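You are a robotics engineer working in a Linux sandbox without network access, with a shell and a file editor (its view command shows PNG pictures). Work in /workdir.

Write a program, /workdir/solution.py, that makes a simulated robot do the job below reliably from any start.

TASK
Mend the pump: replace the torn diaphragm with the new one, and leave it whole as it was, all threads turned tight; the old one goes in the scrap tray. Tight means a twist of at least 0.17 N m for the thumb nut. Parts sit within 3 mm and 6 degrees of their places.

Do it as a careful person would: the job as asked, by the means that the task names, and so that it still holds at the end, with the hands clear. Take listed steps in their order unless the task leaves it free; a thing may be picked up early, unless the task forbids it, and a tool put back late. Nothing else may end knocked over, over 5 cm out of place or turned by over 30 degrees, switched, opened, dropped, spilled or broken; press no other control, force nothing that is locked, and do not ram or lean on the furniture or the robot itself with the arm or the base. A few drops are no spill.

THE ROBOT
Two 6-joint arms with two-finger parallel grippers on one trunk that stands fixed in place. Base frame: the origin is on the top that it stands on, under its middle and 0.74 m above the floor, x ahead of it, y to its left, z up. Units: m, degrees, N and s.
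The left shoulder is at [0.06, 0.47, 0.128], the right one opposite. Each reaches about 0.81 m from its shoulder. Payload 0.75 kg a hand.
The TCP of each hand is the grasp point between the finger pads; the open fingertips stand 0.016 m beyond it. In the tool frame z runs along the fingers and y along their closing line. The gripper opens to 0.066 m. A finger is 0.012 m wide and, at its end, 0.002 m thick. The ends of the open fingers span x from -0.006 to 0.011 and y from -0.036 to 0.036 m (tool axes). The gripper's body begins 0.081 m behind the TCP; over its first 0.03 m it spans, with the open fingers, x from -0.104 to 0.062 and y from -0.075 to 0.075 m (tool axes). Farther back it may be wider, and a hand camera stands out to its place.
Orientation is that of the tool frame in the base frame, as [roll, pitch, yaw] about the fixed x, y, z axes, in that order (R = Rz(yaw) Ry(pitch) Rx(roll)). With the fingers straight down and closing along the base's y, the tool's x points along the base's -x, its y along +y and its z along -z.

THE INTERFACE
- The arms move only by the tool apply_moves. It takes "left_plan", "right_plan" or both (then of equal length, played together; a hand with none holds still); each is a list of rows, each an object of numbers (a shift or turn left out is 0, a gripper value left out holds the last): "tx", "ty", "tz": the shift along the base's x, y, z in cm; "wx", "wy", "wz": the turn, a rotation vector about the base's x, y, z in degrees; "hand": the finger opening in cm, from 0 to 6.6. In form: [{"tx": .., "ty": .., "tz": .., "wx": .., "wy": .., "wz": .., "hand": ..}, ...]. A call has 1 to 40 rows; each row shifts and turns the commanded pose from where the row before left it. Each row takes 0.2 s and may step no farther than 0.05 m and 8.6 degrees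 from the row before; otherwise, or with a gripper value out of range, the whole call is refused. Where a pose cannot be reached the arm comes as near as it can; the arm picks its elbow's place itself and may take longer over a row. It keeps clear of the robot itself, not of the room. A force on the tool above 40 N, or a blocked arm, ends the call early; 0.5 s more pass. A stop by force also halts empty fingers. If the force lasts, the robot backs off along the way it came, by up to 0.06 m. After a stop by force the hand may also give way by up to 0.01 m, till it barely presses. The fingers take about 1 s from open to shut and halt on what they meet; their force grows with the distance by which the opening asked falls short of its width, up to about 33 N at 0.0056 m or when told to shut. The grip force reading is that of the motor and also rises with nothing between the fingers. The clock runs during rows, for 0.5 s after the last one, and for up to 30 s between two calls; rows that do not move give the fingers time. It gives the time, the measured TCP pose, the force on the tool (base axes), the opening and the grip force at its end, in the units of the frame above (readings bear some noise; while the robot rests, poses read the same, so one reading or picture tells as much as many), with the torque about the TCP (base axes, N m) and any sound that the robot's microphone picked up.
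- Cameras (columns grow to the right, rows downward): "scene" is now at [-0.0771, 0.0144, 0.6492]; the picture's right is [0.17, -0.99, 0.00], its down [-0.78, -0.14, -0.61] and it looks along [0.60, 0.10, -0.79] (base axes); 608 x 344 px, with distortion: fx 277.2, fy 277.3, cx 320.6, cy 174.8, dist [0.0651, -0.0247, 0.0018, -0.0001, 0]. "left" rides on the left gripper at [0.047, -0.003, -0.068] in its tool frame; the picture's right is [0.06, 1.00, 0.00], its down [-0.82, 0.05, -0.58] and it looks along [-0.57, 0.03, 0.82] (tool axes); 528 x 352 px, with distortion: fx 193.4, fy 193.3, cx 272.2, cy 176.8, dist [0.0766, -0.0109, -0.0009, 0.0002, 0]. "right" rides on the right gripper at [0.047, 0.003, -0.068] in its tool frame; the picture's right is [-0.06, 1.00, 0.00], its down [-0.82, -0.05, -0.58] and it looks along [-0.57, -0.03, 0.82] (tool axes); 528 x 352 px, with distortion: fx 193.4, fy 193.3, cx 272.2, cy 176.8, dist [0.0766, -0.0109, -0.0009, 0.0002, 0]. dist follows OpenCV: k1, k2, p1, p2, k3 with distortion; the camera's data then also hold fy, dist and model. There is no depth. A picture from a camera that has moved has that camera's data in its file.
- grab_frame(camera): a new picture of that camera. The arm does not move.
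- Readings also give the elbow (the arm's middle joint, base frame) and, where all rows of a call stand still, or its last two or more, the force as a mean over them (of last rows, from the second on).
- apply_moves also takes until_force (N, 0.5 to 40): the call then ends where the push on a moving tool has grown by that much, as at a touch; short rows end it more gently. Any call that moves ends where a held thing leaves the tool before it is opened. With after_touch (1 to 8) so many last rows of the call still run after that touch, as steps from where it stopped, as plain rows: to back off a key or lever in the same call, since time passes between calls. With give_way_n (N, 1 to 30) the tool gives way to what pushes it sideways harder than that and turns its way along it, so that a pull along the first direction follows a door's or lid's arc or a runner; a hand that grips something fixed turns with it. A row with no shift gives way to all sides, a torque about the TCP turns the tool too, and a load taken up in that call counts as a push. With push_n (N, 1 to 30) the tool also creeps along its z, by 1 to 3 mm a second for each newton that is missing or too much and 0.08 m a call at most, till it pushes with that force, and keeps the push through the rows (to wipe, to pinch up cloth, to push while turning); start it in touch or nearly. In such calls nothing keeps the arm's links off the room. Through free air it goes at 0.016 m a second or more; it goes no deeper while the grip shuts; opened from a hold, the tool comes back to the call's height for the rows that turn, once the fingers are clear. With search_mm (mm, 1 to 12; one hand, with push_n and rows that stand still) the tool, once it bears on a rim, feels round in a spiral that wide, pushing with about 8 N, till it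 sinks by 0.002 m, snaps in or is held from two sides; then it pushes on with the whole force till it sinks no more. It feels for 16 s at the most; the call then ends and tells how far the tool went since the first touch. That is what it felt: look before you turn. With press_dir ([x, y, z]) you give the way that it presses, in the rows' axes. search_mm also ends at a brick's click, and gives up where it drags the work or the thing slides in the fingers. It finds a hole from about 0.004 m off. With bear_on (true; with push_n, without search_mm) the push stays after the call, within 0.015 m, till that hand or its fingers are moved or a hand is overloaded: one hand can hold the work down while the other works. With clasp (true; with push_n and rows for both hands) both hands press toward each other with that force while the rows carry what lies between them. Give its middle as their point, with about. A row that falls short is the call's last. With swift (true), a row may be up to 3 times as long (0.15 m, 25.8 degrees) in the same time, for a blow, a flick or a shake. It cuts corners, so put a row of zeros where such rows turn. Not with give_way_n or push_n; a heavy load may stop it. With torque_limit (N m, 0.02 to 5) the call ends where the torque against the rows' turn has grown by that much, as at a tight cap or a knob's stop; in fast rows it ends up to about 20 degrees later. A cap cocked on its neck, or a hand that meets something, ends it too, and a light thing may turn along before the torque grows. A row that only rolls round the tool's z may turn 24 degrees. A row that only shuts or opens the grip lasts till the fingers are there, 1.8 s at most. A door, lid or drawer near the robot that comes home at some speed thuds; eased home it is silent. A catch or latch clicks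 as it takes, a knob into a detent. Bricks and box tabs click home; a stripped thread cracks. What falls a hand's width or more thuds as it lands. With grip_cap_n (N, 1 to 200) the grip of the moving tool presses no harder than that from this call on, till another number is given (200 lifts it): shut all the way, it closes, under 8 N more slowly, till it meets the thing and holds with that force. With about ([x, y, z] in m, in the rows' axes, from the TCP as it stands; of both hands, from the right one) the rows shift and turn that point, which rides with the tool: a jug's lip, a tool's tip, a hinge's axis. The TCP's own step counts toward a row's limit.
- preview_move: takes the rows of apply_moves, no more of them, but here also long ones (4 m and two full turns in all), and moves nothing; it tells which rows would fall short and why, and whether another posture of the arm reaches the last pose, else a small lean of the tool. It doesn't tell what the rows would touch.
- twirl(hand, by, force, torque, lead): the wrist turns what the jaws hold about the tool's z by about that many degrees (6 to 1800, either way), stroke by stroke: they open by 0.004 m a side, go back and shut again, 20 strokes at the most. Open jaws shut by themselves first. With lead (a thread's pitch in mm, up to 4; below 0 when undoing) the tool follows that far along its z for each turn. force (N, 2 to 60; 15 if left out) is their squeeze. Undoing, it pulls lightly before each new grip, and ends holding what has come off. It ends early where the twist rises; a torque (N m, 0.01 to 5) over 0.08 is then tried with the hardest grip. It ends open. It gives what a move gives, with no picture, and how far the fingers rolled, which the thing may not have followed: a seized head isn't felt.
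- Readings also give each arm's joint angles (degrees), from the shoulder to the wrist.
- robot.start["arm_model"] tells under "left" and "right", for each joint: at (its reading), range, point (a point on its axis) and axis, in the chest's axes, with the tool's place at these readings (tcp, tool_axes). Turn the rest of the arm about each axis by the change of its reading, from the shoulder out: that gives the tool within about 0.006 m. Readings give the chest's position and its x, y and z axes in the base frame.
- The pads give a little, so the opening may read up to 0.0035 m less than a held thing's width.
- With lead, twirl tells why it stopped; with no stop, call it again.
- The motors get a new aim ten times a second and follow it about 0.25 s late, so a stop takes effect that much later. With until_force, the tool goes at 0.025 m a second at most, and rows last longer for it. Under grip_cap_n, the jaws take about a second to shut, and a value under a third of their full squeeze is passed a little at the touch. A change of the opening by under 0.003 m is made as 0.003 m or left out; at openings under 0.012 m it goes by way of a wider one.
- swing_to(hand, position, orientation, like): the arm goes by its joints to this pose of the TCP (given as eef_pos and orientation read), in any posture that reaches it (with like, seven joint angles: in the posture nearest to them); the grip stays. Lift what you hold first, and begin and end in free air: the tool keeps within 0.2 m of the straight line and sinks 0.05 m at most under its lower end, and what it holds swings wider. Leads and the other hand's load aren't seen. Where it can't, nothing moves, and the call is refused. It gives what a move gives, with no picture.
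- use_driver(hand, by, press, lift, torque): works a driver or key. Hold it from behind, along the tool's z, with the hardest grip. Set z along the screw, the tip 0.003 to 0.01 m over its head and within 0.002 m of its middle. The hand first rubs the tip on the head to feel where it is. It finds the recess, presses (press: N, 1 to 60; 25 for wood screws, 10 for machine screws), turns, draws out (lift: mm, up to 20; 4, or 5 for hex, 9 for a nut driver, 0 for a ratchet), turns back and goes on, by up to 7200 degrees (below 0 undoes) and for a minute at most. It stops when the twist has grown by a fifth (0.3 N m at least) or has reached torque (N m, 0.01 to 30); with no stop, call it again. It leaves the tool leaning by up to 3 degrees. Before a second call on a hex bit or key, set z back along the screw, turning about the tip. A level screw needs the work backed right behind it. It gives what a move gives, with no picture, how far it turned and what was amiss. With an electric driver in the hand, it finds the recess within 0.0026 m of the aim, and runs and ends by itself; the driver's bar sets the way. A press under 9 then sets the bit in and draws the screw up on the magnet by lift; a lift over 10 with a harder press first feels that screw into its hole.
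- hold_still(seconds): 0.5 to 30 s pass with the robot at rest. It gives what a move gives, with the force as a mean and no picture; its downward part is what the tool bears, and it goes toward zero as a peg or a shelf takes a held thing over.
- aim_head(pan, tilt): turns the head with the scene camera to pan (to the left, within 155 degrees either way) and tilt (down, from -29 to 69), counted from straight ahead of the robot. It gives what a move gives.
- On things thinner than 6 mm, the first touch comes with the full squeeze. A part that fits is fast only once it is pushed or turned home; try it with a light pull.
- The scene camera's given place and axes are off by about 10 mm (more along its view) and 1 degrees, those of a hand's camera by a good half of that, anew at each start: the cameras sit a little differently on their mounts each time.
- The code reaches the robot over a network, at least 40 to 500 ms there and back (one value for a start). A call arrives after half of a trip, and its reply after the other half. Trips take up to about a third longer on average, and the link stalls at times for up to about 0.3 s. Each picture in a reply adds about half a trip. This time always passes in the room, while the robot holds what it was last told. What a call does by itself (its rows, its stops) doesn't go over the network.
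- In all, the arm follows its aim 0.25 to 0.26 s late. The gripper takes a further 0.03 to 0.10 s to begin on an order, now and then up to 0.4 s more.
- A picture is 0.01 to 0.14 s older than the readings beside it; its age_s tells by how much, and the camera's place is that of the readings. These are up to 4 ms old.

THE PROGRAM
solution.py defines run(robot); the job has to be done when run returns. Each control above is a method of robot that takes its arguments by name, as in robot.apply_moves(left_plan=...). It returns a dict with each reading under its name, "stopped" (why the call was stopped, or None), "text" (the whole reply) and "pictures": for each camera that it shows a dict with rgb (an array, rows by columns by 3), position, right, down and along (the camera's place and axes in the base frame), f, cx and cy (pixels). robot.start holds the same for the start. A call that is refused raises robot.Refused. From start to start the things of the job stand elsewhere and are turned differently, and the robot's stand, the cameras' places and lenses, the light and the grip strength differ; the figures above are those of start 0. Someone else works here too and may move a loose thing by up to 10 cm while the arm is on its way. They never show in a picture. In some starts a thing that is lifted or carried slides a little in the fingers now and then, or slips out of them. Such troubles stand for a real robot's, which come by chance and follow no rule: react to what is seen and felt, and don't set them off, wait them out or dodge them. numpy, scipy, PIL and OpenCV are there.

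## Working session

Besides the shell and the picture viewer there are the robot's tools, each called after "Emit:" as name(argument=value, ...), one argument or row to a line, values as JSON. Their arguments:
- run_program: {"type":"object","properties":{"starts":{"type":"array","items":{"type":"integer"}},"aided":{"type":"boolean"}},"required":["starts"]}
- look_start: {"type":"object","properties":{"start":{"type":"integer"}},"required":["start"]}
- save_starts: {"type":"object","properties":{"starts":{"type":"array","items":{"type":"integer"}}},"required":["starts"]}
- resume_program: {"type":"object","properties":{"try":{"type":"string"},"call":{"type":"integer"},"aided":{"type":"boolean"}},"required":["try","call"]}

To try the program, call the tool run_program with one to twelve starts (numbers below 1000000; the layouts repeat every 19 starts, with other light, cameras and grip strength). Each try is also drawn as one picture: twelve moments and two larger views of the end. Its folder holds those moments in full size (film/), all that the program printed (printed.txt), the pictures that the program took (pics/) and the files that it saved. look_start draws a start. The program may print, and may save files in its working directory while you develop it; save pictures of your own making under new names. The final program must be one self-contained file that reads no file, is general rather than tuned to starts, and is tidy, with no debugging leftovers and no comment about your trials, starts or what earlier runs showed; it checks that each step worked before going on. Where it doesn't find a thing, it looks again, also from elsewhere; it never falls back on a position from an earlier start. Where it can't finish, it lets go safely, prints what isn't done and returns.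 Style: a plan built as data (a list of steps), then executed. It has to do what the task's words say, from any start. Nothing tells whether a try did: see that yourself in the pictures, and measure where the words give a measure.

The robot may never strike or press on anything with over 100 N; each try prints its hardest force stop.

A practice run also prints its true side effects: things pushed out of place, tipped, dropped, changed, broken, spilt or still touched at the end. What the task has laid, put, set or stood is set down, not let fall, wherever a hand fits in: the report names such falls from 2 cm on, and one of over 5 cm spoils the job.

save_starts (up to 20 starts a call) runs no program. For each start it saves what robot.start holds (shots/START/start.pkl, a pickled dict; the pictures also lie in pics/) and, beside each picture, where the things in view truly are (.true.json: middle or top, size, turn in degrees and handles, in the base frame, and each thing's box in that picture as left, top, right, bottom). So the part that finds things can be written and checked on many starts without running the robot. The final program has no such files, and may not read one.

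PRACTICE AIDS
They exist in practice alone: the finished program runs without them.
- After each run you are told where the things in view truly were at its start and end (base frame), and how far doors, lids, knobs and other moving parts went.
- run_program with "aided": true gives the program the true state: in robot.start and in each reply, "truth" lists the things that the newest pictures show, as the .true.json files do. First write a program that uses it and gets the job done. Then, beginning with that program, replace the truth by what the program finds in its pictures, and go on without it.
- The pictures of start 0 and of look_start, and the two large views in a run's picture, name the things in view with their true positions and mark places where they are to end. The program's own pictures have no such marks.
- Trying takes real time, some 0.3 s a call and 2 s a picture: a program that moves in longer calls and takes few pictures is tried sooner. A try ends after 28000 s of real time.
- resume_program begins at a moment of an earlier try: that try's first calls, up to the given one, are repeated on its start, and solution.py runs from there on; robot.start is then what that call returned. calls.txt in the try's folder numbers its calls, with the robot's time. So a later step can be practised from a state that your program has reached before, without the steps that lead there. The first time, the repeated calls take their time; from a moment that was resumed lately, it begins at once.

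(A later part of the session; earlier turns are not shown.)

```bash
cd /workdir && cat src/e_arm.py
```

```text
# ---------------------------------------------------------------- an arm

JOINTS = [0, 1, 3, 4, 5, 6]
PAD_MIDDLE = 0.002


class Chain:
    """The kinematics of an arm's six moving joints, in radians."""

    def __init__(self, start, side):
        model = start["arm_model"][side]
        chest = frame(start["chest position"], np.array(start["chest axes"]).T)
        self.zero, self.limits = np.radians(model["at"])[JOINTS], np.radians(model["range"])[JOINTS]
        self.points = carry(chest, np.array(model["point"])[JOINTS])
        axes = np.array(model["axis"])[JOINTS] @ chest[:3, :3].T
        self.axes = axes / np.linalg.norm(axes, axis=1)[:, None]
        self.tool = chest @ frame(model["tcp"], Rotation.from_matrix(np.array(model["tool_axes"]).T).as_matrix())
        self.shoulder = self.points[1]
        self.anticlockwise = -np.sign(self.axes[5] @ self.tool[:3, 2])

    def links(self, joints):
        """The tool's pose, and a point on each joint with its axis."""
        moved, points, axes = np.eye(4), [], []
        for point, axis, angle in zip(self.points, self.axes, joints - self.zero):
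            points.append(carry(moved, point))
            axes.append(moved[:3, :3] @ axis)
            rotation = turn(axis * angle)
            moved = moved @ frame(point - rotation @ point, rotation)
        return moved @ self.tool, np.array(points), np.array(axes)

    def pose(self, joints):
        return self.links(joints)[0]

    def jacobian(self, joints):
        pose, points, axes = self.links(joints)
        return pose, np.vstack([np.cross(axes, pose[:3, 3] - points).T, axes.T])

    def solve(self, pose, joints):
        for _ in range(30):
            reached, moves = self.jacobian(joints)
            step = np.linalg.solve(moves.T @ moves + 1e-6 * np.eye(6), moves.T @ apart(pose, reached))
            joints = joints + step * 0.4 / max(np.abs(step).max(), 0.4)
            if np.abs(step).max() < 1e-5:
                break
        return joints

    def bearing(self, place):
        return np.degrees(np.arctan2(*(place - self.shoulder)[1::-1]))

    def posture(self, pose):
        """Joints with the elbow up that reach a pose with room to spare and without swinging outward, or None."""
        wrist, (ahead, aside, _) = carry(pose, np.array([0, 0, -0.2])), pose[:3, 3] - self.shoulder
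        outboard = self.bearing(wrist) * np.sign(self.shoulder[1]) > 25
        over_own_base = np.hypot(ahead - np.clip(ahead, -0.07, 0), aside) < 0.15
        if outboard or over_own_base or not 0.2 < np.linalg.norm(wrist - self.shoulder) < 0.597:
            return None
        joints = np.radians([self.bearing(wrist) * self.axes[0, 2], 10, 90, 0, 80, 0])
        joints[5] = np.radians(wrap(yaw_of(pose) - yaw_of(self.pose(joints)))) * self.anticlockwise
        joints = self.solve(pose, joints)
        low, high = self.limits.T + np.radians([[6], [-6]])
        most_bend = 113 if abs(joints[5]) > np.pi / 2 else 180
        fits = np.all((low < joints) & (joints < high)) and 15 < np.degrees(joints[4]) < most_bend
        return joints if fits and np.abs(apart(pose, self.pose(joints))).max() < 1e-3 else None


class Calibration:
    """Kalman filter for what an arm's readings miss.

    Its state: joint offsets, the camera's place on the tool, and the poses of the pump and of one loose thing.
    """
    SLOTS = {"pump": slice(12, 18), "loose": slice(18, 24)}

    def __init__(self, chain, mount):
        self.chain, self.nominal_mount = chain, mount
        self.anchors = dict.fromkeys(self.SLOTS, np.eye(4))
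        self.state = np.zeros(24)
        self.spread = np.diag(np.r_[0.015, 0.015, 0.015, 0.04, 0.04, 0.04, [0.005] * 3, [0.008] * 3, [0] * 12] ** 2)

    def tool(self, joints):
        return self.chain.pose(joints + self.state[:6])

    def mount(self):
        return self.nominal_mount @ twist(self.state[6:12])

    def place(self, slot):
        return self.anchors[slot] @ twist(self.state[self.SLOTS[slot]])

    def expect(self, slot, pose, height_error, lean_error):
        """Start afresh with a thing near this pose."""
        part, axes = self.SLOTS[slot], np.kron(np.eye(2), pose[:3, :3])
        errors = np.array([0.02, 0.02, height_error, lean_error, lean_error, 0.15])
        self.anchors = {**self.anchors, slot: pose}
        self.state[part], self.spread[part], self.spread[:, part] = 0, 0, 0
        self.spread[part, part] = axes.T @ np.diag(errors ** 2) @ axes

    def linearise(self, slot, joints, state):
        """A slot's pose in the camera's frame (None: the tool's), its slopes, and what the state can't explain."""
        def seen(x):
            in_camera = inv(self.nominal_mount @ twist(x[6:12]))
            if slot is None:
                return in_camera
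            return in_camera @ inv(self.chain.pose(joints + x[:6])) @ self.anchors[slot] @ twist(x[self.SLOTS[slot]])
        pose = seen(state)
        lever = np.eye(6)
        lever[:3, 3:] = -np.cross(AXES, (inv(pose) @ inv(self.mount()))[:3, 3]).T
        wobble = lever @ np.diag(np.repeat([0.0004, 0.0015], 3) ** 2) @ lever.T * (1 if slot else 0.01)
        return pose, slopes(lambda step: untwist(inv(pose) @ seen(state + step)), 24), wobble

    def predict(self, slot, joints):
        pose, moves, wobble = self.linearise(slot, joints, self.state)
        return pose, moves @ self.spread @ moves.T + wobble

    def update(self, slot, joints, fit):
        state = self.state
        for _ in range(3):
            pose, moves, wobble = self.linearise(slot, joints, state)
            noise = np.linalg.inv(fit.information + np.eye(6)) + wobble
            gain = self.spread @ moves.T @ np.linalg.inv(moves @ self.spread @ moves.T + noise)
            state = self.state + gain @ (untwist(inv(pose) @ fit.pose) + moves @ (state - self.state))
        kept = np.eye(24) - gain @ moves
        self.state, self.spread = state, kept @ self.spread @ kept.T + gain @ noise @ gain.T


class Friction:
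    """Kalman filter for how far each soft joint rests from its command: a sag, and a lag either way."""
    LAG = np.radians([0.15, 0.90, 0.47, 0.11, 0.15, 0.10])

    def __init__(self):
        self.state = np.r_[np.radians([0, -1, -0.25, 0, 0, 0]), self.LAG]
        self.spread = np.diag(np.radians([0.1, 0.3, 0.3, 0.15, 0.15, 0.1, 0.03, 0.1, 0.07, 0.03, 0.03, 0.03]) ** 2)

    def lead(self, way):
        return self.state[:6] + way * self.state[6:]

    def learn(self, way, travel, lead):
        far = np.abs(travel).max()
        self.spread += np.diag(np.r_[0.0003 + min(far, 0.5) * np.array([8, 20, 15, 12, 12, 6]) / 1000,
                                     (0.005 + 0.15 * min(far, 1)) * self.LAG] ** 2)
        for joint in np.flatnonzero(way):
            moves = np.r_[np.eye(6)[joint], np.eye(6)[joint] * way]
            miss = np.clip(lead[joint] - moves @ self.state, *np.radians([-1.5, 1.5]))
            if abs(travel[joint]) > np.radians(0.08) or miss * way[joint] > 0:
                gain = self.spread @ moves / (moves @ self.spread @ moves + np.radians(0.05) ** 2)
                self.state += gain * miss
                self.spread -= np.outer(gain, moves @ self.spread)
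        self.state[6:] = np.clip(self.state[6:], 0.5 * self.LAG, 1.6 * self.LAG)


def finger_corners(gap, side):
    """Corners of a finger that the hand's camera sees, in the tool's frame."""
    corners = [(0.0088, 0, 0.016), (-0.00105, 0, 0.016), (-0.02317, 0.00619, -0.045),
               (0.00883, 0.0017, 0.016), (0.01704, 0.0199, -0.025)]
    return (corners + AXES[1] * gap / 2) * (1, side, 1)


def fingers_shape(gap):
    shape = Shape()
    for side in (-1, 1):
        corners = finger_corners(gap, side)
        for a, b, count in ((0, 1, 8), (1, 2, 40), (3, 4, 30)):
            shape.line(corners[a], corners[b], count, np.array([1, 0, -1.0]))
    return shape


class Arm:
    """Moves one arm to where it truly is meant to be, and takes its pictures."""

    def __init__(self, robot, side):
        self.robot, self.side = robot, side
        self.chain, self.friction = Chain(robot.start, side), Friction()
        camera = View(robot.start["pictures"][side]).place
        self.calibration = Calibration(self.chain, inv(self.read_pose(robot.start)) @ camera)
        self.load = self.grip = self.command = None
        self.way, self.grip_seen, self.finger_quality = np.zeros(6), False, 0.92
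        self.read(robot.start)
        self.find_fingers(robot.start["pictures"][side])

    def read_pose(self, reply):
        axes = Rotation.from_euler("xyz", reply[self.side + "_orientation"], degrees=True).as_matrix()
        return frame(reply[self.side + "_eef_pos"], axes)

    def read(self, reply):
        joints = np.radians(reply[self.side + "_joint angles"])[JOINTS]
        self.joints = (joints + self.chain.solve(self.read_pose(reply), joints)) / 2
        self.gap = reply[self.side + "_finger_gap"]
        self.lift, self.torque = reply[self.side + "_force"][2], reply[self.side + "_torque"][2]

    @property
    def pose(self):
        return self.calibration.tool(self.joints)

    def reach_to(self, pose):
        return span(frame(self.chain.shoulder), pose)

    def posture(self, pose):
        joints = self.chain.posture(pose)
        return None if joints is None else joints - self.calibration.state[:6]

    def take_command(self):
        """Give the arm a known command where it stands; at the start and after a stop it has none."""
        if self.command is None:
            command = self.joints + self.friction.lead(0)
            pose = self.chain.pose(command)
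            self.read(self.robot.swing_to(
                hand=self.side, position=pose[:3, 3].tolist(), like=np.insert(np.degrees(command), 2, 0).tolist(),
                orientation=Rotation.from_matrix(pose[:3, :3]).as_euler("xyz", degrees=True).tolist()))
            self.command, self.way = command, np.zeros(6)

    def play(self, commands, opening=None, wait=0, **options):
        """Run through joint commands, one a row; the fingers move after some. False if a torque limit ended it."""
        poses = [self.chain.pose(command) for command in [self.command, *commands]]
        steps = [apart(b, a) * np.repeat([100, 180 / np.pi], 3) for a, b in zip(poses, poses[1:])]
        rows = [dict(zip(("tx", "ty", "tz", "wx", "wy", "wz"), step.tolist())) for step in steps]
        if opening is not None:
            rows[wait:] = [dict(row, hand=100 * opening) for row in rows[wait:]]
        for first in range(0, len(rows), 40):
            self.command = None
            reply = self.robot.apply_moves(**{self.side + "_plan": rows[first:first + 40]}, **options)
            self.read(reply)
            if self.load and (self.gap < self.load.kind.width - 0.008 or "left the tool" in reply["text"]):
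                lost, self.load = self.load, None
                lost.place(self.pose @ self.grip, astray=True)
                raise Setback(f"the {lost.name} slipped out of the fingers")
            if reply["stopped"] and "torque_limit" in options:
                return False
            if reply["stopped"] or "out of reach" in reply["text"]:
                raise Setback(f"the {self.side} arm was stopped: {reply['stopped'] or 'out of reach'}")
        self.command = commands[-1]
        return True

    def follow(self, path, free=True):
        """Lead each joint along a path by its sag and its lag; in free air, learn both on arrival."""
        self.take_command()
        before, aim, way, commands = self.joints, self.joints, np.zeros(6), []
        for joints in path:
            moving = np.abs(joints - aim) > np.radians(0.025)
            way, aim = np.where(moving, np.sign(joints - aim), way), np.where(moving, joints, aim)
            commands.append(np.where(way, aim + self.friction.lead(way), self.command))
        self.play(commands + commands[-1:] * 2)
        self.way = np.where(way, way, self.way)
        if free:
            self.friction.learn(way, self.joints - before, self.command - self.joints)

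    def sweep(self, joints):
        """Go to a posture with all joints turning evenly."""
        poses = [self.chain.pose(q) for q in np.linspace(self.joints, joints, 9)]
        steps = np.array([apart(b, a) for a, b in zip(poses, poses[1:])])
        rows = 8 * max(np.linalg.norm(steps[:, :3], axis=1).max() / 0.025,
                       np.linalg.norm(steps[:, 3:], axis=1).max() / np.radians(6))
        shares = np.r_[0.3, 1:int(rows) + 2] / (int(rows) + 1)
        self.follow(self.joints + np.outer(shares, joints - self.joints))

    def move(self, pose, step=0.012, free=True):
        """Go to a nearby pose in a straight line."""
        start, offsets = self.pose, self.calibration.state[:6]
        way = apart(pose, start)
        rows = int(max(np.linalg.norm(way[:3]) / step, np.linalg.norm(way[3:]) / np.radians(5))) + 1
        path = [self.joints + offsets]
        for row in range(rows):
            path.append(self.chain.solve(between(start, pose, (row + 1) / rows), path[-1]))
        self.follow(path[1:] - offsets, free)

    def settle(self, pose, level=0.0004, height=0.0012):
        """Creep on to a pose, sparing the two stiff joints where the wrist can make up for them."""
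        allowed = np.r_[level, level, height, [np.radians(0.4)] * 3]
        for _ in range(6):
            reached, moves = self.chain.jacobian(self.joints + self.calibration.state[:6])
            miss, moves = apart(pose, reached) / allowed, moves / allowed[:, None]
            if np.linalg.norm(miss) < 1.4:
                return
            options = []
            for stiff in ((), (1,), (2,), (1, 2)):
                used, step = [0, *stiff, 3, 4, 5], np.zeros(6)
                step[used] = np.linalg.lstsq(moves[:, used], miss, rcond=None)[0]
                jolt = sum(np.sum((moves[:, j] * np.radians(0.05 if step[j] * self.way[j] > 0 else 0.12)) ** 2)
                           for j in stiff)
                options.append((np.sum((moves @ step - miss) ** 2) + jolt, step))
            self.follow([self.joints + min(options, key=lambda option: option[0])[1]])

    def lower(self, pose, push=9):
        """Go straight down in steps, shorter where the arm is stiff. Returns how far above a pose it came to bear."""
        aim = height = self.pose[2, 3] - pose[2, 3]
        idle, step = max(self.lift, 0), min(0.008 * self.reach_to(pose), 0.0035)
        while height > 0.0015 and height - aim < 2 * step and self.lift < idle + push:
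            aim = max(aim - step, 0) if aim > 0.0015 else aim - 0.002
            self.move(shifted(pose, UP * aim), 0.02, free=False)
            height, idle = self.pose[2, 3] - pose[2, 3], min(idle, max(self.lift, 0))
        return height

    def fingers(self, opening, force=None):
        """Set the fingers, with the joints eased first so that the hand neither presses nor creeps."""
        self.take_command()
        self.way = np.zeros(6)
        self.play([self.joints + self.friction.lead(0)] * 4, opening, 2, **({"grip_cap_n": force} if force else {}))

    def roll(self, by, **options):
        """Turn the last joint's command alone, by degrees anticlockwise from above."""
        self.take_command()
        goal = self.command + np.eye(6)[5] * np.radians(by) * self.chain.anticlockwise
        return self.play(np.linspace(self.command, goal, int(abs(by) / 23) + 2)[1:], **options)

    @property
    def rolled(self):
        return np.degrees(self.joints[5]) * self.chain.anticlockwise

    def find_fingers(self, picture):
        """Learn how the camera sits against the fingers; each picture that fails lowers the demand on the next."""
        if self.finger_quality and not self.load:
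            fit = self.observe(View(picture), None, fingers_shape(self.gap), self.finger_quality,
                               tries=24, reach=24, enough=2)
            self.finger_quality = None if fit else self.finger_quality - 0.04

    def look(self):
        """A picture from the hand, with the fingers masked."""
        picture = self.robot.grab_frame(camera=self.side)["pictures"][self.side]
        self.find_fingers(picture)
        mount = self.calibration.mount()
        view = View(picture, self.pose @ mount)
        for side, edge in ((-1, 0), (1, view.width)):
            tip, far_tip, root, ridge_tip, ridge = view.project(carry(inv(mount), finger_corners(self.gap, side)))
            root = far_tip + (root - far_tip) * (view.height - far_tip[1]) / (root[1] - far_tip[1])
            knee = ridge_tip + (ridge - ridge_tip) * 35 / max(ridge[1] - ridge_tip[1], 12)
            corners = [ridge_tip, tip, far_tip, root, (edge, view.height), (edge, knee[1] - 8), knee]
            cv2.fillPoly(view.mask, [np.rint(corners).astype(np.int32)], 1)
        view.mask = cv2.dilate(view.mask, np.ones((7, 7), np.uint8))
        return view

    def covers(self):
        """What the hand holds, as it stands before the camera."""
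        return [(self.load.kind.shape, inv(self.calibration.mount()) @ self.grip)] if self.load else []

    def observe(self, view, slot, shape, least=0.6, **options):
        """Fit a shape where the calibration expects it, and learn from a good fit."""
        fit = measure(view, shape, *self.calibration.predict(slot, self.joints), self.covers(), **options)
        if fit.quality < least:
            return None
        self.calibration.update(slot, self.joints, fit)
        return fit

    def hold(self, thing, pose):
        """Note that the pads have shut on a thing at this pose, which centres it and turns it square."""
        kind, grip = thing.kind, inv(self.pose) @ pose
        pitch = np.degrees(np.arctan2(grip[0, 2], grip[2, 2]))
        yaw = 180 * (pitch > 0) if kind is NUT else 90 * round(yaw_of(pitched(-pitch) @ grip) / 90)
        self.grip = frame(carry(grip, UP * kind.middle) * (1, 0, 1)) @ pitched(pitch) @ upright(-UP * kind.middle, yaw)
        self.load, self.grip_seen = thing, True
        thing.place()

    def see_grip(self, view):
        """Measure how the load sits in the fingers, where it may have slid or swung. Returns by how much it has."""
        kind, grip, mount = self.load.kind, self.grip, self.calibration.mount()
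        pivot, down, fits = frame(carry(grip, UP * kind.middle)), -self.pose[2, :3] * (1, 0, 1), []
        moves = slopes(lambda step: untwist(inv(grip) @ pivot @ twist(step) @ inv(pivot) @ grip), 6)
        for slide, swing, handicap in ((0, 0.015, 0), (0.007, 0.015, 0.06), (0.007, 0.25, 0.15)):
            spread = np.diag(np.square([0.001, 0.001, 0.001, 0.015, swing, 0.04]))
            spread[:3, :3] += np.outer(down, down) * slide ** 2
            guess = inv(mount) @ shifted(grip, down * slide)
            fit = measure(view, kind.shape, guess, moves @ spread @ moves.T, tries=24 if slide else 6)
            fits.append((fit.quality - handicap, fit))
            if fits[-1][0] > 0.72:
                break
        fit = max(fits, key=lambda scored: scored[0])[1]
        self.grip_seen = fit.quality > 0.55
        self.grip = mount @ fit.pose if self.grip_seen else grip
        return distance(self.grip, grip)

    def look_past_load(self):
        """A picture that checks the grip, and then has the load masked."""
        view = self.look()
        self.see_grip(view)
        view.hide(*self.covers()[0])
        return view

    @property
    def holds_square(self):
        kind = self.load.kind
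        slid = np.linalg.norm(carry(self.grip, UP * kind.middle) - (PAD_MIDDLE, 0, kind.depth))
        return self.grip_seen and slid < 0.008 and lean_of(DOWNWARD @ self.grip) < 9
```

```bash
cd /workdir && sed -n 1,400p src/g_job.py
```

```text
# ---------------------------------------------------------------- the bench: getting about and finding things

class Bench:
    """What is known of the bench, and the means to get about on it and to learn more."""

    def __init__(self, robot):
        self.robot = robot
        self.arms = [Arm(robot, side) for side in ("left", "right")]
        self.nuts = [Thing(f"{which} nut", NUT, seat) for which, seat in zip(("first", "second"), NUT_SEATS)]
        self.head = Thing("head", HEAD, HEAD_SEAT)
        self.torn = Thing("torn diaphragm", DIAPHRAGM, DIAPHRAGM_SEAT)
        self.new = Thing("new diaphragm", DIAPHRAGM, DIAPHRAGM_SEAT)
        self.new.place(laid=True, astray=True)
        self.things = [*self.nuts, self.head, self.torn, self.new]
        self.fitter = self.pump = self.tray = self.leaflet = self.free = None
        self.resting = set()

    def other(self, arm):
        return self.arms[arm is self.arms[0]]

    def holder(self, thing):
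        return next((arm for arm in self.arms if arm.load is thing), None)

    def loose(self, but=None):
        return [thing for thing in self.things if thing.pose is not None and not thing.astray and thing is not but]

    def assembly(self):
        return Shape((STAND, np.zeros(3)), *((t.kind.shape, t.seat) for t in self.things if t.seat is not None))

    def blocks(self, but=None, pump=True):
        placed = [(t.kind.shape, t.pose) for t in self.loose(but)] + [(TRAY, self.tray)]
        placed += [(self.assembly(), self.pump)] * pump
        blocks = [Block(pose, *solid) for shape, pose in placed if pose is not None for solid in shape.solids()]
        return blocks + POLE + ([] if self.leaflet is None else leaflet_blocks(self.leaflet))

    def travel(self, arm, pose):
        """Take one arm to a pose while the other rests."""
        self.rest(self.other(arm))
        self.resting.discard(arm)
        self.journey(arm, pose)

    def gets_to(self, arm, pose):
        """Travel to a pose if there is a way."""
        try:
            self.travel(arm, pose)
        except NoWay:
            return False
        return True

    def journey(self, arm, pose):
        goal = arm.posture(pose)
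        route = [] if goal is None else best_route(arm, goal, self.blocks())
        if not route:
            raise NoWay(f"the {arm.side} arm has no clear way")
        for joints in route:
            arm.sweep(joints)
            if np.linalg.norm(apart(arm.calibration.tool(joints), arm.pose)[:3]) > 0.02:
                arm.command = None
                raise Setback(f"the {arm.side} arm fell short")

    def rest(self, arm):
        if arm not in self.resting:
            self.journey(arm, fingers_down(arm.chain.shoulder * (1, 1, 0) + (0.24, 0, 0.335), 0))
            self.resting.add(arm)

    def rest_both(self):
        for arm in self.arms:
            self.rest(arm)

    # ---- looking from the head

    def scan(self, pans, tilt=62):
        views = []
        for pan in pans:
            self.robot.aim_head(pan=pan, tilt=tilt)
            views.append(View(self.robot.grab_frame(camera="scene")["pictures"]["scene"]))
        return views

    def find_leaflet(self):
        views = [View(self.robot.start["pictures"]["scene"])] + self.scan((-130, -65, 0, 65, 130))
        score, pose = search(views, leaflet_cues(), (0.1, 0), 0.75, 0.01, range(0, 360, 4), count=1)[0]
        self.leaflet = pose if score > 0.48 else None

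    def spot(self, cues, step, yaws, least, views=()):
        """Yields (pose, view) of likely finds, best first, from more and more turns of the head."""
        for pans, tilt in ((None, 0), ((0,), 62), ((45, -45), 55), ((90, -90), 66)):
            if pans:
                self.rest_both()
                views = self.scan(pans, tilt)
            hits = [(*hit, view) for view in views for hit in search([view], cues, (0.2, 0), 0.62, step, yaws)]
            yield from (hit[1:] for hit in sorted(hits, key=lambda hit: -hit[0]) if hit[0] > least)

    def find_tray(self, views=()):
        pose, _ = next(self.spot(TRAY_CUES, 0.005, range(0, 180, 6), 0.4, views), (None, None))
        if pose is None:
            raise Setback("the scrap tray is not to be seen")
        self.tray = pose

    def survey(self):
        """Find the pump and the tray, and note for each place how far the bare bench reaches round it."""
        self.rest_both()
        views = self.scan((50, -50, 0))
        self.pump, _ = next(self.spot(PUMP_CUES, 0.003, range(0, 360, 10), 0.62, views), (None, None))
        if self.pump is None:
            raise Setback("the pump is not to be seen")
        self.find_tray(views)
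        grid = level_grid((0.2, 0), 60, 0.01, 0.0)
        green = sum(top_view([view], "green", grid)[0] for view in views) > 0.5
        green = cv2.morphologyEx(green.astype(np.uint8), cv2.MORPH_CLOSE, np.ones((2, 2), np.uint8))
        self.free = np.c_[grid[..., :2].reshape(-1, 2), cv2.distanceTransform(green, cv2.DIST_L2, 5).ravel() * 0.01]
        self.fitter = min(self.arms, key=lambda arm: arm.reach_to(self.pump))

    # ---- looking at the pump from the hand

    def round_the_pump(self):
        """Yields the fitting hand's pictures of the pump from one side after another."""
        arm = self.fitter
        bearing = arm.chain.bearing(self.pump[:3, 3])
        for turned, back, height in ((0, 0.03, 0.25), (70, 0.03, 0.22), (140, 0.02, 0.2), (-60, 0.04, 0.2),
                                     (-130, 0.02, 0.2), (0, 0.05, 0.195), (35, 0.06, 0.23), (-30, 0.0, 0.22)):
            pose = fingers_down((*self.pump[:2, 3], height), bearing + turned) @ frame((back, 0, 0))
            if room(arm, [pose], self.blocks()) > 0.012 and self.gets_to(arm, pose):
                yield arm.look()

    def measure_pump(self):
        """Look at the pump from several sides, which calibrates the fitting arm and places the leaflet better."""
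        views = []
        for view in self.round_the_pump():
            if self.see_pump(view, 0.65) if views else self.first_sight(view):
                views.append(view)
            if len(views) == 6:
                break
        if len(views) < 3:
            raise Setback("the pump could not be measured")
        if self.leaflet is not None:
            yaws = yaw_of(self.leaflet) + np.arange(-6, 7, 1.5)
            score, pose = search(views, leaflet_cues(), self.leaflet[:2, 3], 0.04, 0.004, yaws, count=1)[0]
            self.leaflet = pose if score > 0.62 else self.leaflet

    def first_sight(self, view):
        """Find the pump in a hand's picture, and which way its arrow points."""
        arm, options = self.fitter, dict(pinned=at(0.15, circle(0.02, 2)), tries=40)
        score, pose = search([view], PUMP_CUES, self.pump[:2, 3], 0.07, 0.002, range(0, 360, 6), count=1)[0]
        arm.calibration.expect("pump", pose, 0.002, 0.004)
        fit = measure(view, self.assembly(), *arm.calibration.predict("pump", arm.joints), **options)
        if score < 0.4 or fit.quality < 0.65:
            return None
        arm.calibration.expect("pump", pose @ facing(HEAD, view, fit.pose @ frame(HEAD_SEAT)), 0.002, 0.004)
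        return self.see_pump(view, 0.65, **options)

    def see_pump(self, view, least=0.6, **options):
        fit = self.fitter.observe(view, "pump", self.assembly(), least, **options)
        self.pump = self.fitter.calibration.place("pump")
        return fit

    def see_seated(self, thing, view):
        """Whether a part shows at its home on the pump. If so it is noted there, a nut at the height seen."""
        self.see_pump(view)
        kind, play = thing.kind, THREAD_LENGTH / 2 * (thing.kind is NUT)
        seated = inv(view.place) @ self.pump @ frame(thing.home + UP * play)
        errors = [0.0007, 0.0007, 0.001 + play, 0.02, 0.02, 0.02]
        fit = measure(view, kind.shape, seated, np.diag(np.square(errors)))
        miss = untwist(inv(seated) @ fit.pose)
        if fit.quality < 0.52 or np.hypot(*miss[:2]) > 0.0025 or abs(miss[2]) > 0.003 + play:
            return False
        thing.place(seat=thing.home + UP * (play + np.clip(miss[2], -play, play)))
        return True

    def see_askew(self, nut, view):
        """Whether a nut hangs askew on the tip of its stud. If so it is noted there; the next grip rights it."""
        tip, errors = nut.home + UP * THREAD_LENGTH, [0.002, 0.002, 0.003, 0.3, 0.3, 0.02]
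        fit = measure(view, NUT.shape, inv(view.place) @ self.pump @ frame(tip), np.diag(np.square(errors)), tries=40)
        if askew := fit.quality > 0.72:
            nut.place(seat=tip)
        return askew

    def check_seat(self, thing):
        if not self.see_seated(thing, self.fitter.look()):
            thing.place(self.pump @ frame(thing.seat), astray=True)
            raise Setback(f"the {thing.name} does not show on its seat")

    # ---- looking for loose things

    def on_bench(self, pose):
        outline = cv2.convexHull(self.free[self.free[:, 2] > 0.015, :2].astype(np.float32))
        return cv2.pointPolygonTest(outline, pose[:2, 3].tolist(), True) > -0.01

    def may_be(self, thing, pose, view):
        """False for a find that is another thing, rests on nothing, or lies behind the pump or the leaflet."""
        pump, eye, top = self.assembly(), view.place[:3, 3], pose[None, :3, 3] + UP * 0.015
        screens = [(pump, self.pump)] + [(NUT.shape, self.pump @ frame(seat)) for seat in NUT_SEATS]
        screens += [] if self.leaflet is None else [(SHEET, self.leaflet @ BOARD)]
        if any(shape.hides(carry(inv(place), eye), carry(inv(place), top))[0] for shape, place in screens):
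            return False
        spot = (inv(self.pump) @ pose)[:2, 3]
        floors = [centre[2] + half[2] for centre, half in pump.boxes if np.all(np.abs(spot) < half[:2])] or [0]
        rests = self.on_bench(pose) and (thing.kind is not NUT or np.abs(np.array(floors) - pose[2, 3]).min() < 0.003)
        others = [(t, t.pose) for t in self.loose(thing)]
        others += [(nut, self.pump @ frame(nut.seat)) for nut in self.nuts if nut.seat is not None]
        return rests and all(span(pose, place) > 0.4 * (thing.kind.width + t.kind.width) for t, place in others)

    def see_loose(self, arm, thing, view, place):
        """Search a picture for a loose thing round a place, and measure it. True if it is there."""
        kind = thing.kind
        hits = search([view], kind.cues, place[:2, 3], 0.14, 0.0015, kind.yaws)
        for centre, half in self.assembly().boxes if kind is NUT and not thing.laid else ():
            hits += search([view], kind.cues, self.pump[:2, 3], 0.09, 0.0015, kind.yaws, centre[2] + half[2])
        for score, pose in sorted(hits, key=lambda hit: span(hit[1], place) - hit[0]):
            if score > 0.45 and self.may_be(thing, pose, view):
                votes = 0
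                if kind is NUT and not thing.laid:
                    lies, votes = nut_lies(view, pose[:3, 3])
                    votes += 0.8 * thing.votes * (span(pose, thing.pose) < 0.04)
                    pose = lies[votes.argmax()]
                arm.calibration.expect("loose", pose, *((0.002, 0.007) if thing.laid else (0.005, 0.08)))
                if self.track(arm, thing, view, pinned=at(kind.middle, circle(0.015, 2)), tries=48):
                    thing.votes = votes
                    return True
        return False

    def track(self, arm, thing, view, **options):
        """Measure a loose thing where the arm expects it, and which way round it lies."""
        fit = arm.observe(view, "loose", thing.kind.shape, **options)
        if fit:
            thing.pose, thing.astray = arm.calibration.place("loose") @ facing(thing.kind, view, fit.pose), False
            thing.last_view = view
        return fit

    def see_again(self, arm, thing, least=0.6):
        """Look once more at a thing that this arm has just seen. True if it lies where and as it did."""
        before, view = thing.pose, arm.look()
        seen = self.track(arm, thing, view, least=least) or self.see_loose(arm, thing, view, before)
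        same = bool(seen) and span(thing.pose, before) < 0.012 and thing.pose[:3, 2] @ before[:3, 2] > 0.87
        thing.laid &= same
        return same

    def viewpoints(self, arm, place):
        """Yields clear tool poses, best first, from which the hand's camera sees a place."""
        options, blocks, pump = [], self.blocks(), self.assembly()
        patch = carry(inv(self.pump), at(0.015, circle(0.025, 6, place[:2, 3])))
        for yaw, (back, height) in product(range(0, 360, 30), ((0.055, 0.11), (0.01, 0.11), (0.09, 0.17),
                                                               (0.02, 0.17), (0.03, 0.22), (0.14, 0.22))):
            pose = fingers_down((*place[:2, 3], height), yaw) @ frame((back, 0, 0))
            if (posture := arm.posture(pose)) is not None:
                hidden = pump.hides((inv(self.pump) @ pose @ arm.calibration.mount())[:3, 3], patch, 0.003).mean()
                options.append((height + abs(back - height / 2) + 0.02 * abs(posture[5]) + 0.4 * hidden, pose))
        return (pose for _, pose in sorted(options, key=lambda o: o[0]) if room(arm, [pose], blocks) > 0.02)

    def round_about(self, arm, place, *tried):
        """Yields the hand's pictures of a place from side after side, at first well away from those tried."""
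        for least in (80, 25):
            for pose in self.viewpoints(arm, place):
                side = yaw_of(pose @ DOWNWARD)
                if all(abs(wrap(side - other)) > least for other in tried):
                    tried += (side,)
                    if self.gets_to(arm, pose):
                        yield arm.look()

    def confirm(self, arm, thing):
        """See a fallen thing from a second side, which tells how it lies and unmasks what only looked like it."""
        found, side = thing.pose, np.degrees(np.arctan2(*apart(thing.pose, thing.last_view.place)[1::-1]))
        return any(self.see_loose(arm, thing, view, found) and span(thing.pose, found) < 0.02
                   for view in islice(self.round_about(arm, found, side), 2))

    def sight(self, arm, thing, place, sides=2):
        """Go and look round a place for a loose thing, from other sides if the first shows nothing."""
        last = thing.pose
        for view in islice(self.round_about(arm, place), sides):
            if self.see_loose(arm, thing, view, place) and (thing.laid or self.confirm(arm, thing)):
                return True
            thing.pose, thing.astray = last, True
        return False

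    def guesses(self, thing):
        """Yields places to look at, each with a number of sides: the last one, the head's finds, and all round."""
        kind, tried = thing.kind, []
        if thing.pose is not None:
            yield thing.pose, 3
        for pose, view in self.spot(kind.cues, 0.0025, kind.yaws, 0.7):
            if len(tried) < 5 and self.may_be(thing, pose, view) and all(span(pose, t) > 0.05 for t in tried):
                tried.append(pose)
                yield pose, 2
        centre = (self.pump if thing.pose is None else thing.pose)[:2, 3]
        for place in filter(self.on_bench, map(frame, at(0, circle(0.17, 6, centre), circle(0.34, 10, centre)))):
            yield place, 1

    def find(self, thing):
        """Look for a thing that is astray: on the pump if it was lost over that, and then on the bench."""
        if not thing.astray:
            return
        if thing.pose is not None and span(thing.pose, self.pump) < 0.07 and thing.pose[2, 3] > 0.09:
            for view in islice(self.round_the_pump(), 3):
                if self.see_seated(thing, view) or thing.kind is NUT and self.see_askew(thing, view):
                    return
        for place, sides in self.guesses(thing):
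            if self.sight(min(self.arms, key=lambda arm: arm.reach_to(place)), thing, place, sides):
                return
        raise Setback(f"the {thing.name} is not to be seen")


# ---------------------------------------------------------------- the job: taking, laying down and fitting

CARRY_FORCE, SPIN_FORCE, FULL_FORCE = 16, 10, 200
PITCHES, MOST_LEAN = (0, -22, 22, -32, 32, -40, 40), 41
PROBES = [(0, 0), (0, 0), *circle(0.0016, 6), *circle(0.003, 6)]
NUT_GRASP_HEIGHT, NUT_CLEARED = 0.022, 0.034
TIGHT, AIMED_TWIST = 0.2, 0.25


def grasp(kind, pose, yaw, pitch=0.0):
    """The tool's pose on a thing that lies at a pose, with the fingertips off the ground."""
    middle = pose @ frame(UP * kind.middle) @ pitched(-tilt_of(kind, pose))
    tool = middle @ upright(UP * 0, yaw) @ pitched(pitch) @ fingers_down((PAD_MIDDLE, 0, kind.depth), 0)
    tips = np.vstack([finger_corners(kind.opening, side)[:2] for side in (-1, 1)])
    return shifted(tool, UP * max(heights(kind, pose).min() + 0.003 - carry(tool, tips)[:, 2].min(), 0))


def turns_up(nut):
    return (nut.seat[2] - nut.home[2]) / THREAD_LENGTH * THREAD_TURNS


def seat_after(nut, turns):
    """Where a nut sits once it is turned up its thread by so many turns more."""
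    return nut.home + UP * THREAD_LENGTH * np.clip((turns_up(nut) + turns) / THREAD_TURNS, 0, 1)


def covered(view, colour, place, cells):
    """The share of the ground round a place that shows in a picture and is not of a colour."""
    layer, shown = top_view([view], colour, level_grid(place[:2, 3], cells, 0.004, 0.003))
    return np.mean((layer < 0.2) & (shown > 0))


class Job(Bench):
    """The actions that the plan is made of. Each goes on from wherever things are, so it can be tried again."""

    def descend(self, arm, pose, top):
        """Bring the open fingers down round something whose top is at this height."""
        arm.move(above := shifted(pose, UP * max(top + 0.022 - pose[2, 3], 0)))
        arm.settle(above, 0.0008, 0.002)
        short = arm.lower(pose)
        if short > 0.007:
            raise Setback("the fingers stopped short on the way down")
        arm.settle(shifted(pose, UP * short * (short > 0.002)), 0.0007)

    def shut_on(self, arm, thing, pose, force=CARRY_FORCE):
        arm.fingers(0, force)
        if abs(arm.gap - thing.kind.width) > 0.004:
            arm.fingers(thing.kind.opening)
            thing.place(pose, astray=True)
            raise Setback(f"the fingers missed the {thing.name}")

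    def let_go(self, arm, rise):
        thing, arm.load = arm.load, None
        arm.fingers(thing.kind.opening)
        arm.move(shifted(arm.pose, UP * rise))

    def seating(self, thing, grip):
        """The pose on the pump, if any, to which the fitting arm can bring a thing that it holds so."""
        places = [upright(thing.home, yaw) for yaw in thing.kind.same]
        return choose(self.fitter, [(self.pump @ place @ inv(grip), 0, place) for place in places],
                      self.blocks(but=thing, pump=False), thing.kind.opening)

    def grasps(self, arm, thing, pose):
        """Options for taking a thing: best with the fingers down or, if it is tipped, half way to its axis."""
        kind, options = thing.kind, []
        for yaw in kind.grasps:
            unfit = arm is self.fitter and kind is not NUT and self.seating(
                thing, inv(grasp(kind, np.eye(4), yaw))) is None
            for pitch in PITCHES:
                tool = grasp(kind, pose, yaw, pitch)
                lean = max(abs(pitch), lean_of(inv(pose) @ tool @ DOWNWARD))
                if abs(tool[:3, 1] @ pose[:3, 2]) < 0.1:
                    options.append((tool, 0.001 * lean + 0.05 * unfit, tool))
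        return options

    def choose_grasp(self, thing, first):
        """An arm that has just seen a loose thing, the first if it can, and its grasp; a tight one only at need."""
        reach = {arm: arm.reach_to(thing.pose) for arm in self.arms}
        arms = sorted(self.arms, key=lambda arm: 0 if arm is first and reach[arm] < 0.58 else reach[arm])
        for least in (0.002, -0.005):
            seen = False
            for arm in arms:
                if reach[arm] < 0.68 and self.sight(arm, thing, thing.pose):
                    seen, grasps = True, self.grasps(arm, thing, thing.pose)
                    if (tool := choose(arm, grasps, self.blocks(but=thing), thing.kind.opening, least)) is not None:
                        return arm, tool
            if not seen:
                thing.place(thing.pose, astray=True)
                raise Setback(f"the {thing.name} is not where it was")
        raise Setback(f"no hand can get at the {thing.name}")

    def take_up(self, thing, first):
        """Pick a loose thing up."""
        kind, (arm, tool) = thing.kind, self.choose_grasp(thing, first)
        self.travel(arm, shifted(tool, UP * 0.045))
        arm.fingers(kind.opening)
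        if not self.see_again(arm, thing, 0.75):
            raise Setback(f"the {thing.name} does not lie as it did")
        tool = min((tool for tool, _, _ in self.grasps(arm, thing, thing.pose)),
                   key=lambda tool: np.linalg.norm(apart(tool, arm.pose)[3:]))
```

```bash
cd /workdir && sed -n 400,770p src/g_job.py
```

```text
                   key=lambda tool: np.linalg.norm(apart(tool, arm.pose)[3:]))
        self.descend(arm, tool, heights(kind, thing.pose).max())
        if not self.see_again(arm, thing):
            raise Setback(f"the {thing.name} does not lie between the fingers")
        self.shut_on(arm, thing, thing.pose)
        arm.hold(thing, thing.pose)
        arm.move(shifted(arm.pose, UP * 0.04))
        arm.see_grip(arm.look())

    def take_off(self, thing):
        """Draw the head or the diaphragm up off the studs."""
        arm, kind = self.fitter, thing.kind
        holds = [grasp(kind, frame(thing.seat), yaw) for yaw in kind.grasps]
        hold = choose(arm, [(self.pump @ hold, 0, hold) for hold in holds], self.blocks(pump=False))
        if hold is None:
            raise Setback(f"there is no room to take the {thing.name}")
        self.travel(arm, shifted(self.pump @ hold, UP * (STUD_TIP + 0.04 - hold[2, 3])))
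        arm.fingers(kind.opening)
        self.see_pump(arm.look())
        self.descend(arm, self.pump @ hold, STUD_TIP)
        self.see_pump(arm.look())
        self.shut_on(arm, thing, self.pump @ frame(thing.seat))
        arm.hold(thing, self.pump @ frame(thing.seat))
        self.draw_off(arm)

    def draw_off(self, arm):
        arm.move(shifted(arm.pose, UP * (STUD_TIP + 0.018 - (arm.pose @ arm.grip)[2, 3])), 0.004, free=False)
        arm.see_grip(arm.look())

    def part_head(self):
        """Draw the head off alone. Where the diaphragm's corners have gone with it, seat both and try anew."""
        self.find(self.head)
        for _ in range(2):
            if self.head.seat is not None:
                self.take_off(self.head)
                view = self.fitter.look()
                corners = carry(self.pump, at(HEAD_SEAT[2], circle(0.0345, 8)[1::2]))
                nearest = np.argsort(np.linalg.norm(corners - view.place[:3, 3], axis=1))[:2]
                if top_view([view], "dark", corners[None, nearest])[0].max() < 0.4:
                    self.fit(self.head)

    def take(self, thing, first):
        """Get a thing into a hand from wherever it is. Returns that arm."""
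        self.find(thing)
        if thing.seat is not None:
            (self.undo if thing.kind is NUT else self.take_off)(thing)
        elif not self.holder(thing):
            self.take_up(thing, first)
        return self.holder(thing)

    def fetch(self, thing, arm):
        """Get a thing squarely into this arm's fingers, by way of the bench if it needs both arms or righting."""
        for _ in range(6):
            if self.take(thing, arm) is arm and arm.holds_square:
                return
            self.lay_down(self.holder(thing), arm)
        raise Setback(f"the {thing.name} could not be brought into the {arm.side} hand")

    def clear_places(self, arm, taker):
        """Yields places on the bare bench that both arms reach, the handiest first."""
        places, bare = self.free[:, :2], self.free[:, 2]
        for other in (self.tray, self.pump, *(thing.pose for thing in self.loose())):
            bare = np.minimum(bare, np.linalg.norm(places - other[:2, 3], axis=1) - 0.045)
        reach = {a: np.linalg.norm(places - a.chain.shoulder[:2], axis=1) for a in self.arms}
        farther = np.maximum(reach[arm], reach[taker])
        cost = np.linalg.norm(places - arm.pose[:2, 3], axis=1) * 0.5 + 4 * np.maximum(0.09 - bare, 0)
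        cost += 3 * np.maximum(farther - 0.47, 0) + 2 * np.maximum(0.29 - reach[arm], 0)
        cost += np.maximum(0.1 - places[:, 0], 0)
        cost += 0.15 * ramp(reach[self.other(arm)], 0.66, 0.56) * (taker is arm)
        usable = (bare > 0.045) & (farther < 0.575) & (reach[arm] > 0.24)
        while usable.any():
            place = places[usable][cost[usable].argmin()]
            yield np.r_[place, 0]
            usable &= np.linalg.norm(places - place, axis=1) > 0.019

    def parking(self, arm, taker):
        """A pose for the load on the bench, as near to upright as the hand can bring it, that suits the taker too."""
        thing, kind, blocks = arm.load, arm.load.kind, self.blocks()
        tilts = [tilt + more for tilt in kind.tilts for more in (0, 6, 12, 18)]
        tilt = next((t for t in tilts if lean_of(pitched(t) @ inv(arm.grip) @ DOWNWARD) < MOST_LEAN), 0)
        for least, place in product((0.02, 0.012, 0.003), self.clear_places(arm, taker)):
            options = [(lying(kind, place, yaw, tilt) @ inv(arm.grip), 0, yaw) for yaw in range(0, 360, 30)]
            while (yaw := choose(arm, options, blocks, least=least)) is not None:
                grasps = self.grasps(taker, thing, lying(kind, place, yaw, tilt_of(kind, pitched(tilt))))
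                ideal = min(handicap for _, handicap, _ in grasps)
                if choose(taker, [g for g in grasps if g[1] < ideal + 0.009], blocks, least=least) is not None:
                    return lying(kind, place, yaw, tilt)
                options = [option for option in options if option[2] != yaw]
        raise Setback(f"there is no clear place for the {thing.name}")

    def set_down(self, arm, pose):
        """Lower the load from just above a pose till it bears, let go, and see how it lies."""
        thing = arm.load
        arm.move(shifted(pose, UP * 0.012) @ inv(arm.grip))
        depth = 0.012 - arm.lower(shifted(pose, UP * -0.012) @ inv(arm.grip))
        if abs(depth) > (0.009 if arm.grip_seen else 0.02):
            raise Setback(f"the {thing.name} did not come to rest as expected")
        thing.place(frame((*(arm.pose @ arm.grip)[:2, 3], pose[2, 3]), pose[:3, :3]), laid=lean_of(pose) < 1,
                    astray=True)
        self.let_go(arm, 0.05)
        arm.calibration.expect("loose", thing.pose, 0.002, 0.005)
        self.see_again(arm, thing)
        thing.laid = not thing.astray and lean_of(thing.pose) < 10
        if thing.astray:
            raise Setback(f"the {thing.name} does not show where it was laid")

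    def lay_down(self, arm, taker):
        """Lay an arm's load at a clear place on the bench."""
        pose = self.parking(arm, taker)
        arrived = self.gets_to(arm, shifted(pose, UP * 0.045) @ inv(arm.grip))
        if not arrived or covered(arm.look_past_load(), "green", pose, 8) > 0.08:
            self.free[:, 2] = np.minimum(self.free[:, 2], np.linalg.norm(self.free[:, :2] - pose[:2, 3], axis=1) - 0.03)
            raise Setback("something lies at the chosen place" if arrived else "there is no way to the chosen place")
        if lean_of(pose @ inv(arm.grip) @ DOWNWARD) > MOST_LEAN + 4:
            raise Setback(f"the {arm.load.name} has swung in the fingers")
        self.set_down(arm, pose)

    def lay_aside(self, thing):
        """Take a part off the pump and lay it upright on the bench."""
        for _ in range(6):
            self.lay_down(self.take(thing, self.fitter), self.fitter)
            if thing.laid:
                return
        raise Setback(f"the {thing.name} could not be laid upright")

    def see_tray(self, arm):
        """Look at the tray from one side, where the load does not hide it."""
        stands = [fingers_down((*self.tray[:2, 3], 0.2), yaw) @ frame((-0.01, side, 0))
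                  for yaw, side in product(range(0, 360, 30), (-0.16, 0.16))]
        stand = choose(arm, [(pose, 0.1 * span(pose, arm.pose), pose) for pose in stands], self.blocks())
        if stand is None:
            raise Setback("the tray is out of reach")
        self.travel(arm, stand)
        score, seen = search([arm.look_past_load()], TRAY_CUES, self.tray[:2, 3], 0.13, 0.002, range(0, 180, 3))[0]
        if score < 0.55:
            self.find_tray()
            raise Setback("the tray is not where it was")
        moved, self.tray = span(seen, self.tray), seen
        if moved > 0.04:
            raise Setback("the tray has been moved")

    def over_tray(self, arm):
        """Bring the load over a place in the tray. Returns that place and a picture of it."""
        places = [self.tray @ upright((x, 0, TRAY_FLOOR), yaw) for x in (0, -0.015, 0.015) for yaw in (0, 90, 180, 270)]
        pose = choose(arm, [(p @ inv(arm.grip), span(p, self.tray) * 0.5, p) for p in places], self.blocks())
        if pose is None:
            raise Setback("the tray is out of reach")
        self.travel(arm, shifted(pose, UP * 0.05) @ inv(arm.grip))
        return pose, arm.look_past_load()

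    def measure_tray(self, arm, view):
        """Place the tray better by its outline in a picture from close above. Returns by how much."""
        before = self.tray
        arm.calibration.expect("loose", before, 0.002, 0.004)
        fit = measure(view, TRAY_OUTLINE, *arm.calibration.predict("loose", arm.joints), tries=80, reach=24, enough=1)
        if fit.quality > 0.8:
            seen = view.place @ fit.pose
            self.tray = upright((*seen[:2, 3], 0), yaw_of(seen))
        return span(before, self.tray)

    def scrap(self, thing):
        """Lay a thing in the middle of the tray."""
        nearest = min(self.arms, key=lambda arm: arm.reach_to(self.tray))
        arm = self.fitter if self.fitter.reach_to(self.tray) < 0.54 else nearest
        self.fetch(thing, arm)
        self.see_tray(arm)
        pose, view = self.over_tray(arm)
        if self.measure_tray(arm, view) > 0.007:
            pose, view = self.over_tray(arm)
        if covered(view, "red", pose, 11) > 0.05:
            raise Setback("the tray is not under the hand")
        self.set_down(arm, pose)
        view = thing.last_view
        view.hide(thing.kind.shape, inv(view.place) @ thing.pose)
        if not thing.laid or covered(view, "red", thing.pose, 10) > 0.1:
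            raise Setback(f"the {thing.name} does not lie in the tray")

    def fit(self, thing):
        """Put a part over the studs and carry it down to its seat, a nut to the start of its thread."""
        self.find(thing)
        if thing.seat is not None:
            return
        arm, seat = self.fitter, thing.home + UP * THREAD_LENGTH * (thing.kind is NUT)
        self.fetch(thing, arm)
        if (place := self.seating(thing, arm.grip)) is None:
            self.lay_down(arm, arm)
            raise Setback(f"there is no room to fit the {thing.name} as it is held")

        def tool(height, aside=(0, 0)):
            return self.pump @ shifted(place, (*aside, height - place[2, 3])) @ inv(arm.grip)

        self.travel(arm, tool(STUD_TIP + 0.02))
        height = STUD_TIP + 0.02
        for aside in PROBES:
            if height < STUD_TIP - 0.005:
                arm.move(tool(height + 0.002, aside), free=False)
            else:
                arm.move(tool(max(height, STUD_TIP + 0.004), aside), 0.004, free=False)
                self.line_up(lambda: tool(STUD_TIP + 0.004, aside))
            arm.lower(tool(seat[2] - 0.004, aside))
            arm.see_grip(arm.look())
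            if (height := (inv(self.pump) @ arm.pose @ arm.grip)[2, 3]) < seat[2] + 0.003:
                break
        else:
            raise Setback(f"the {thing.name} does not go down to its seat")
        thing.place(seat=seat)
        self.let_go(arm, STUD_TIP + 0.04 - arm.pose[2, 3])
        self.check_seat(thing)

    def line_up(self, aim):
        """Bring the load over the studs, by pictures that show both."""
        arm = self.fitter
        for _ in range(3):
            view = arm.look()
            slid = arm.see_grip(view)
            if not arm.holds_square:
                raise Setback(f"the {arm.load.name} does not sit well in the fingers")
            self.see_pump(view, 0.7)
            near = np.linalg.norm(apart(aim(), arm.pose)[:3]) < 0.003
            if not near:
                arm.move(aim(), 0.005)
            arm.settle(aim())
            if near and slid < 0.0008:
                return

    # ---- the nuts

    def on_nut(self, nut, roll, offset=0.0):
        """The tool's pose round a nut at a roll of the wrist, with the nut this far along the pads."""
        place = carry(self.pump, nut.seat + UP * NUT_GRASP_HEIGHT)
        yaw = self.fitter.chain.bearing(place) + roll - yaw_of(self.pump)
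        return frame(place, self.pump[:3, :3]) @ fingers_down((0, 0, 0), yaw) @ frame((-offset, 0, 0))

    def stroke_ends(self, nut):
        """The widest range of rolls over which the hand on a nut keeps clear."""
        blocks = self.blocks(pump=False)
        runs = groupby(range(-140, 141, 10), lambda r: room(self.fitter, [self.on_nut(nut, r)], blocks, 0.035) > 0.004)
        widest = max((list(rolls) for clear, rolls in runs if clear), key=len, default=[])
        if len(widest) < 8:
            raise Setback(f"there is no room to turn the {nut.name}")
        return widest[0], widest[-1]

    def reach_nut(self, nut, roll, offset=0.0):
        """Bring the open fingers round a nut on its stud, at a roll of the wrist."""
        arm, goal = self.fitter, self.on_nut(nut, roll)
        if span(arm.pose, goal) > 0.008 or arm.pose[2, 3] > goal[2, 3] + 0.012:
            self.travel(arm, shifted(self.on_nut(nut, roll, offset), UP * 0.03))
            arm.fingers(NUT.opening)
            self.see_pump(arm.look())
            self.descend(arm, self.on_nut(nut, roll, offset), nut.seat[2] + NUT_TOP)
        else:
            if (sunk := goal[2, 3] - arm.pose[2, 3]) > 0.003:
                arm.move(shifted(arm.pose, UP * sunk))
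            arm.roll(roll - arm.rolled)
            arm.settle(self.on_nut(nut, arm.rolled, offset), 0.0006, 0.0018)

    def grip_nut(self, nut, force):
        self.shut_on(self.fitter, nut, self.pump @ frame(nut.seat), force)

    def stroke(self, nut, start, end, force, push=0.0, **options):
        """Turn a nut from one roll of the wrist to another. False if a torque limit ended it."""
        arm = self.fitter
        self.reach_nut(nut, start)
        self.grip_nut(nut, force)
        if push:
            arm.move(shifted(arm.pose, UP * -push), free=False)
        return arm.roll(end - start, **options)

    def undo(self, nut):
        """Break a nut loose, spin it up the stud and lift it off."""
        arm = self.fitter
        low, high = self.stroke_ends(nut)
        self.reach_nut(nut, (low + high) / 2 - 20, PAD_MIDDLE)
        if turns_up(nut) > 0.8 * THREAD_TURNS:
            self.grip_nut(nut, CARRY_FORCE)
            if self.comes_off(nut):
                return
        self.grip_nut(nut, FULL_FORCE)
        for _ in range(4):
            arm.roll(10)
        if abs(arm.torque) > 0.14:
            raise Setback(f"the {nut.name} does not come loose")
        turns, risen = (high - low) / 360, turns_up(nut)
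        for _ in range(int(2 * THREAD_TURNS / turns)):
            arm.fingers(NUT_CLEARED)
            self.stroke(nut, low, high, CARRY_FORCE)
            risen += turns
            nut.seat = seat_after(nut, turns)
            if risen > THREAD_TURNS + 0.6 and self.comes_off(nut):
                return
        raise Setback(f"the {nut.name} does not come off")

    def comes_off(self, nut):
        """Try a light pull on a nut, and go on lifting if it follows."""
        arm, start = self.fitter, self.fitter.pose
        arm.move(shifted(start, UP * 0.005), 0.002, free=False)
        risen = arm.pose[2, 3] - start[2, 3]
        if risen > 0.0025:
            arm.hold(nut, self.pump @ frame(nut.seat + UP * risen))
            self.draw_off(arm)
        return risen > 0.0025

    def run_down(self, nut):
        """Spin a nut down, at first with a light push, till it bears on the head; if it binds sooner, back it off."""
        self.fit(nut)
        arm = self.fitter
        low, high = self.stroke_ends(nut)
        turns = (high - low) / 360
        for left in reversed(range(int((THREAD_TURNS + 4) / turns))):
            push = 0.0015 * (turns_up(nut) > THREAD_TURNS / 2)
            free = self.stroke(nut, high, low, SPIN_FORCE, push, torque_limit=0.07)
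            arm.fingers(NUT_CLEARED)
            nut.seat = seat_after(nut, -turns)
            if not (free and left):
                self.check_seat(nut)
                if turns_up(nut) < THREAD_TURNS / 2:
                    arm.move(shifted(arm.pose, UP * 0.035))
                    return
            if not free:
                self.stroke(nut, (low + high) / 2, high, CARRY_FORCE)
                arm.fingers(NUT_CLEARED)
        raise Setback(f"the {nut.name} does not run down")

    def tighten(self, nut):
        """Turn a nut in small steps till the twist, less the wrist's own friction, is well past tight."""
        if nut.seat is None:
            self.run_down(nut)
        arm, best = self.fitter, 0

        def felt():
            arm.roll(-2)
            return arm.torque

        low, high = self.stroke_ends(nut)
        self.reach_nut(nut, (low + high) / 2 + 35, PAD_MIDDLE)
        friction, twists = max(np.mean([felt() for _ in range(3)]), 0.03), [0]
        self.grip_nut(nut, FULL_FORCE)
        while best < AIMED_TWIST and len(twists) < 30:
            twists.append(felt() - friction)
            best = max(best, min(twists[-2:]))
        arm.fingers(NUT.opening)
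        if best < TIGHT:
            self.run_down(nut)
            raise Setback(f"the {nut.name} is not tight yet")
        arm.move(shifted(arm.pose, UP * 0.035))
        self.check_seat(nut)
        print(f"The {nut.name} is tight at {best:.2f} N m.")

    # ---- when something goes wrong

    def recover(self):
        """Take the hands straight up out of contact, opening those that hold nothing."""
        for arm in self.arms:
            if arm not in self.resting and self.pump is not None:
                if not arm.load:
                    arm.fingers(DIAPHRAGM.opening if arm.gap > 0.045 else NUT.opening)
                on_pump = span(arm.pose, self.pump) < 0.05 and arm.pose[2, 3] > 0.1
                rise = (STUD_TIP + 0.05 if on_pump else 0.065) - arm.pose[2, 3]
                if rise > 0:
                    arm.move(shifted(arm.pose, UP * rise), 0.004, free=False)

    def empty_hands(self):
        for arm in self.arms:
            if arm.load:
                self.lay_down(arm, arm)
```

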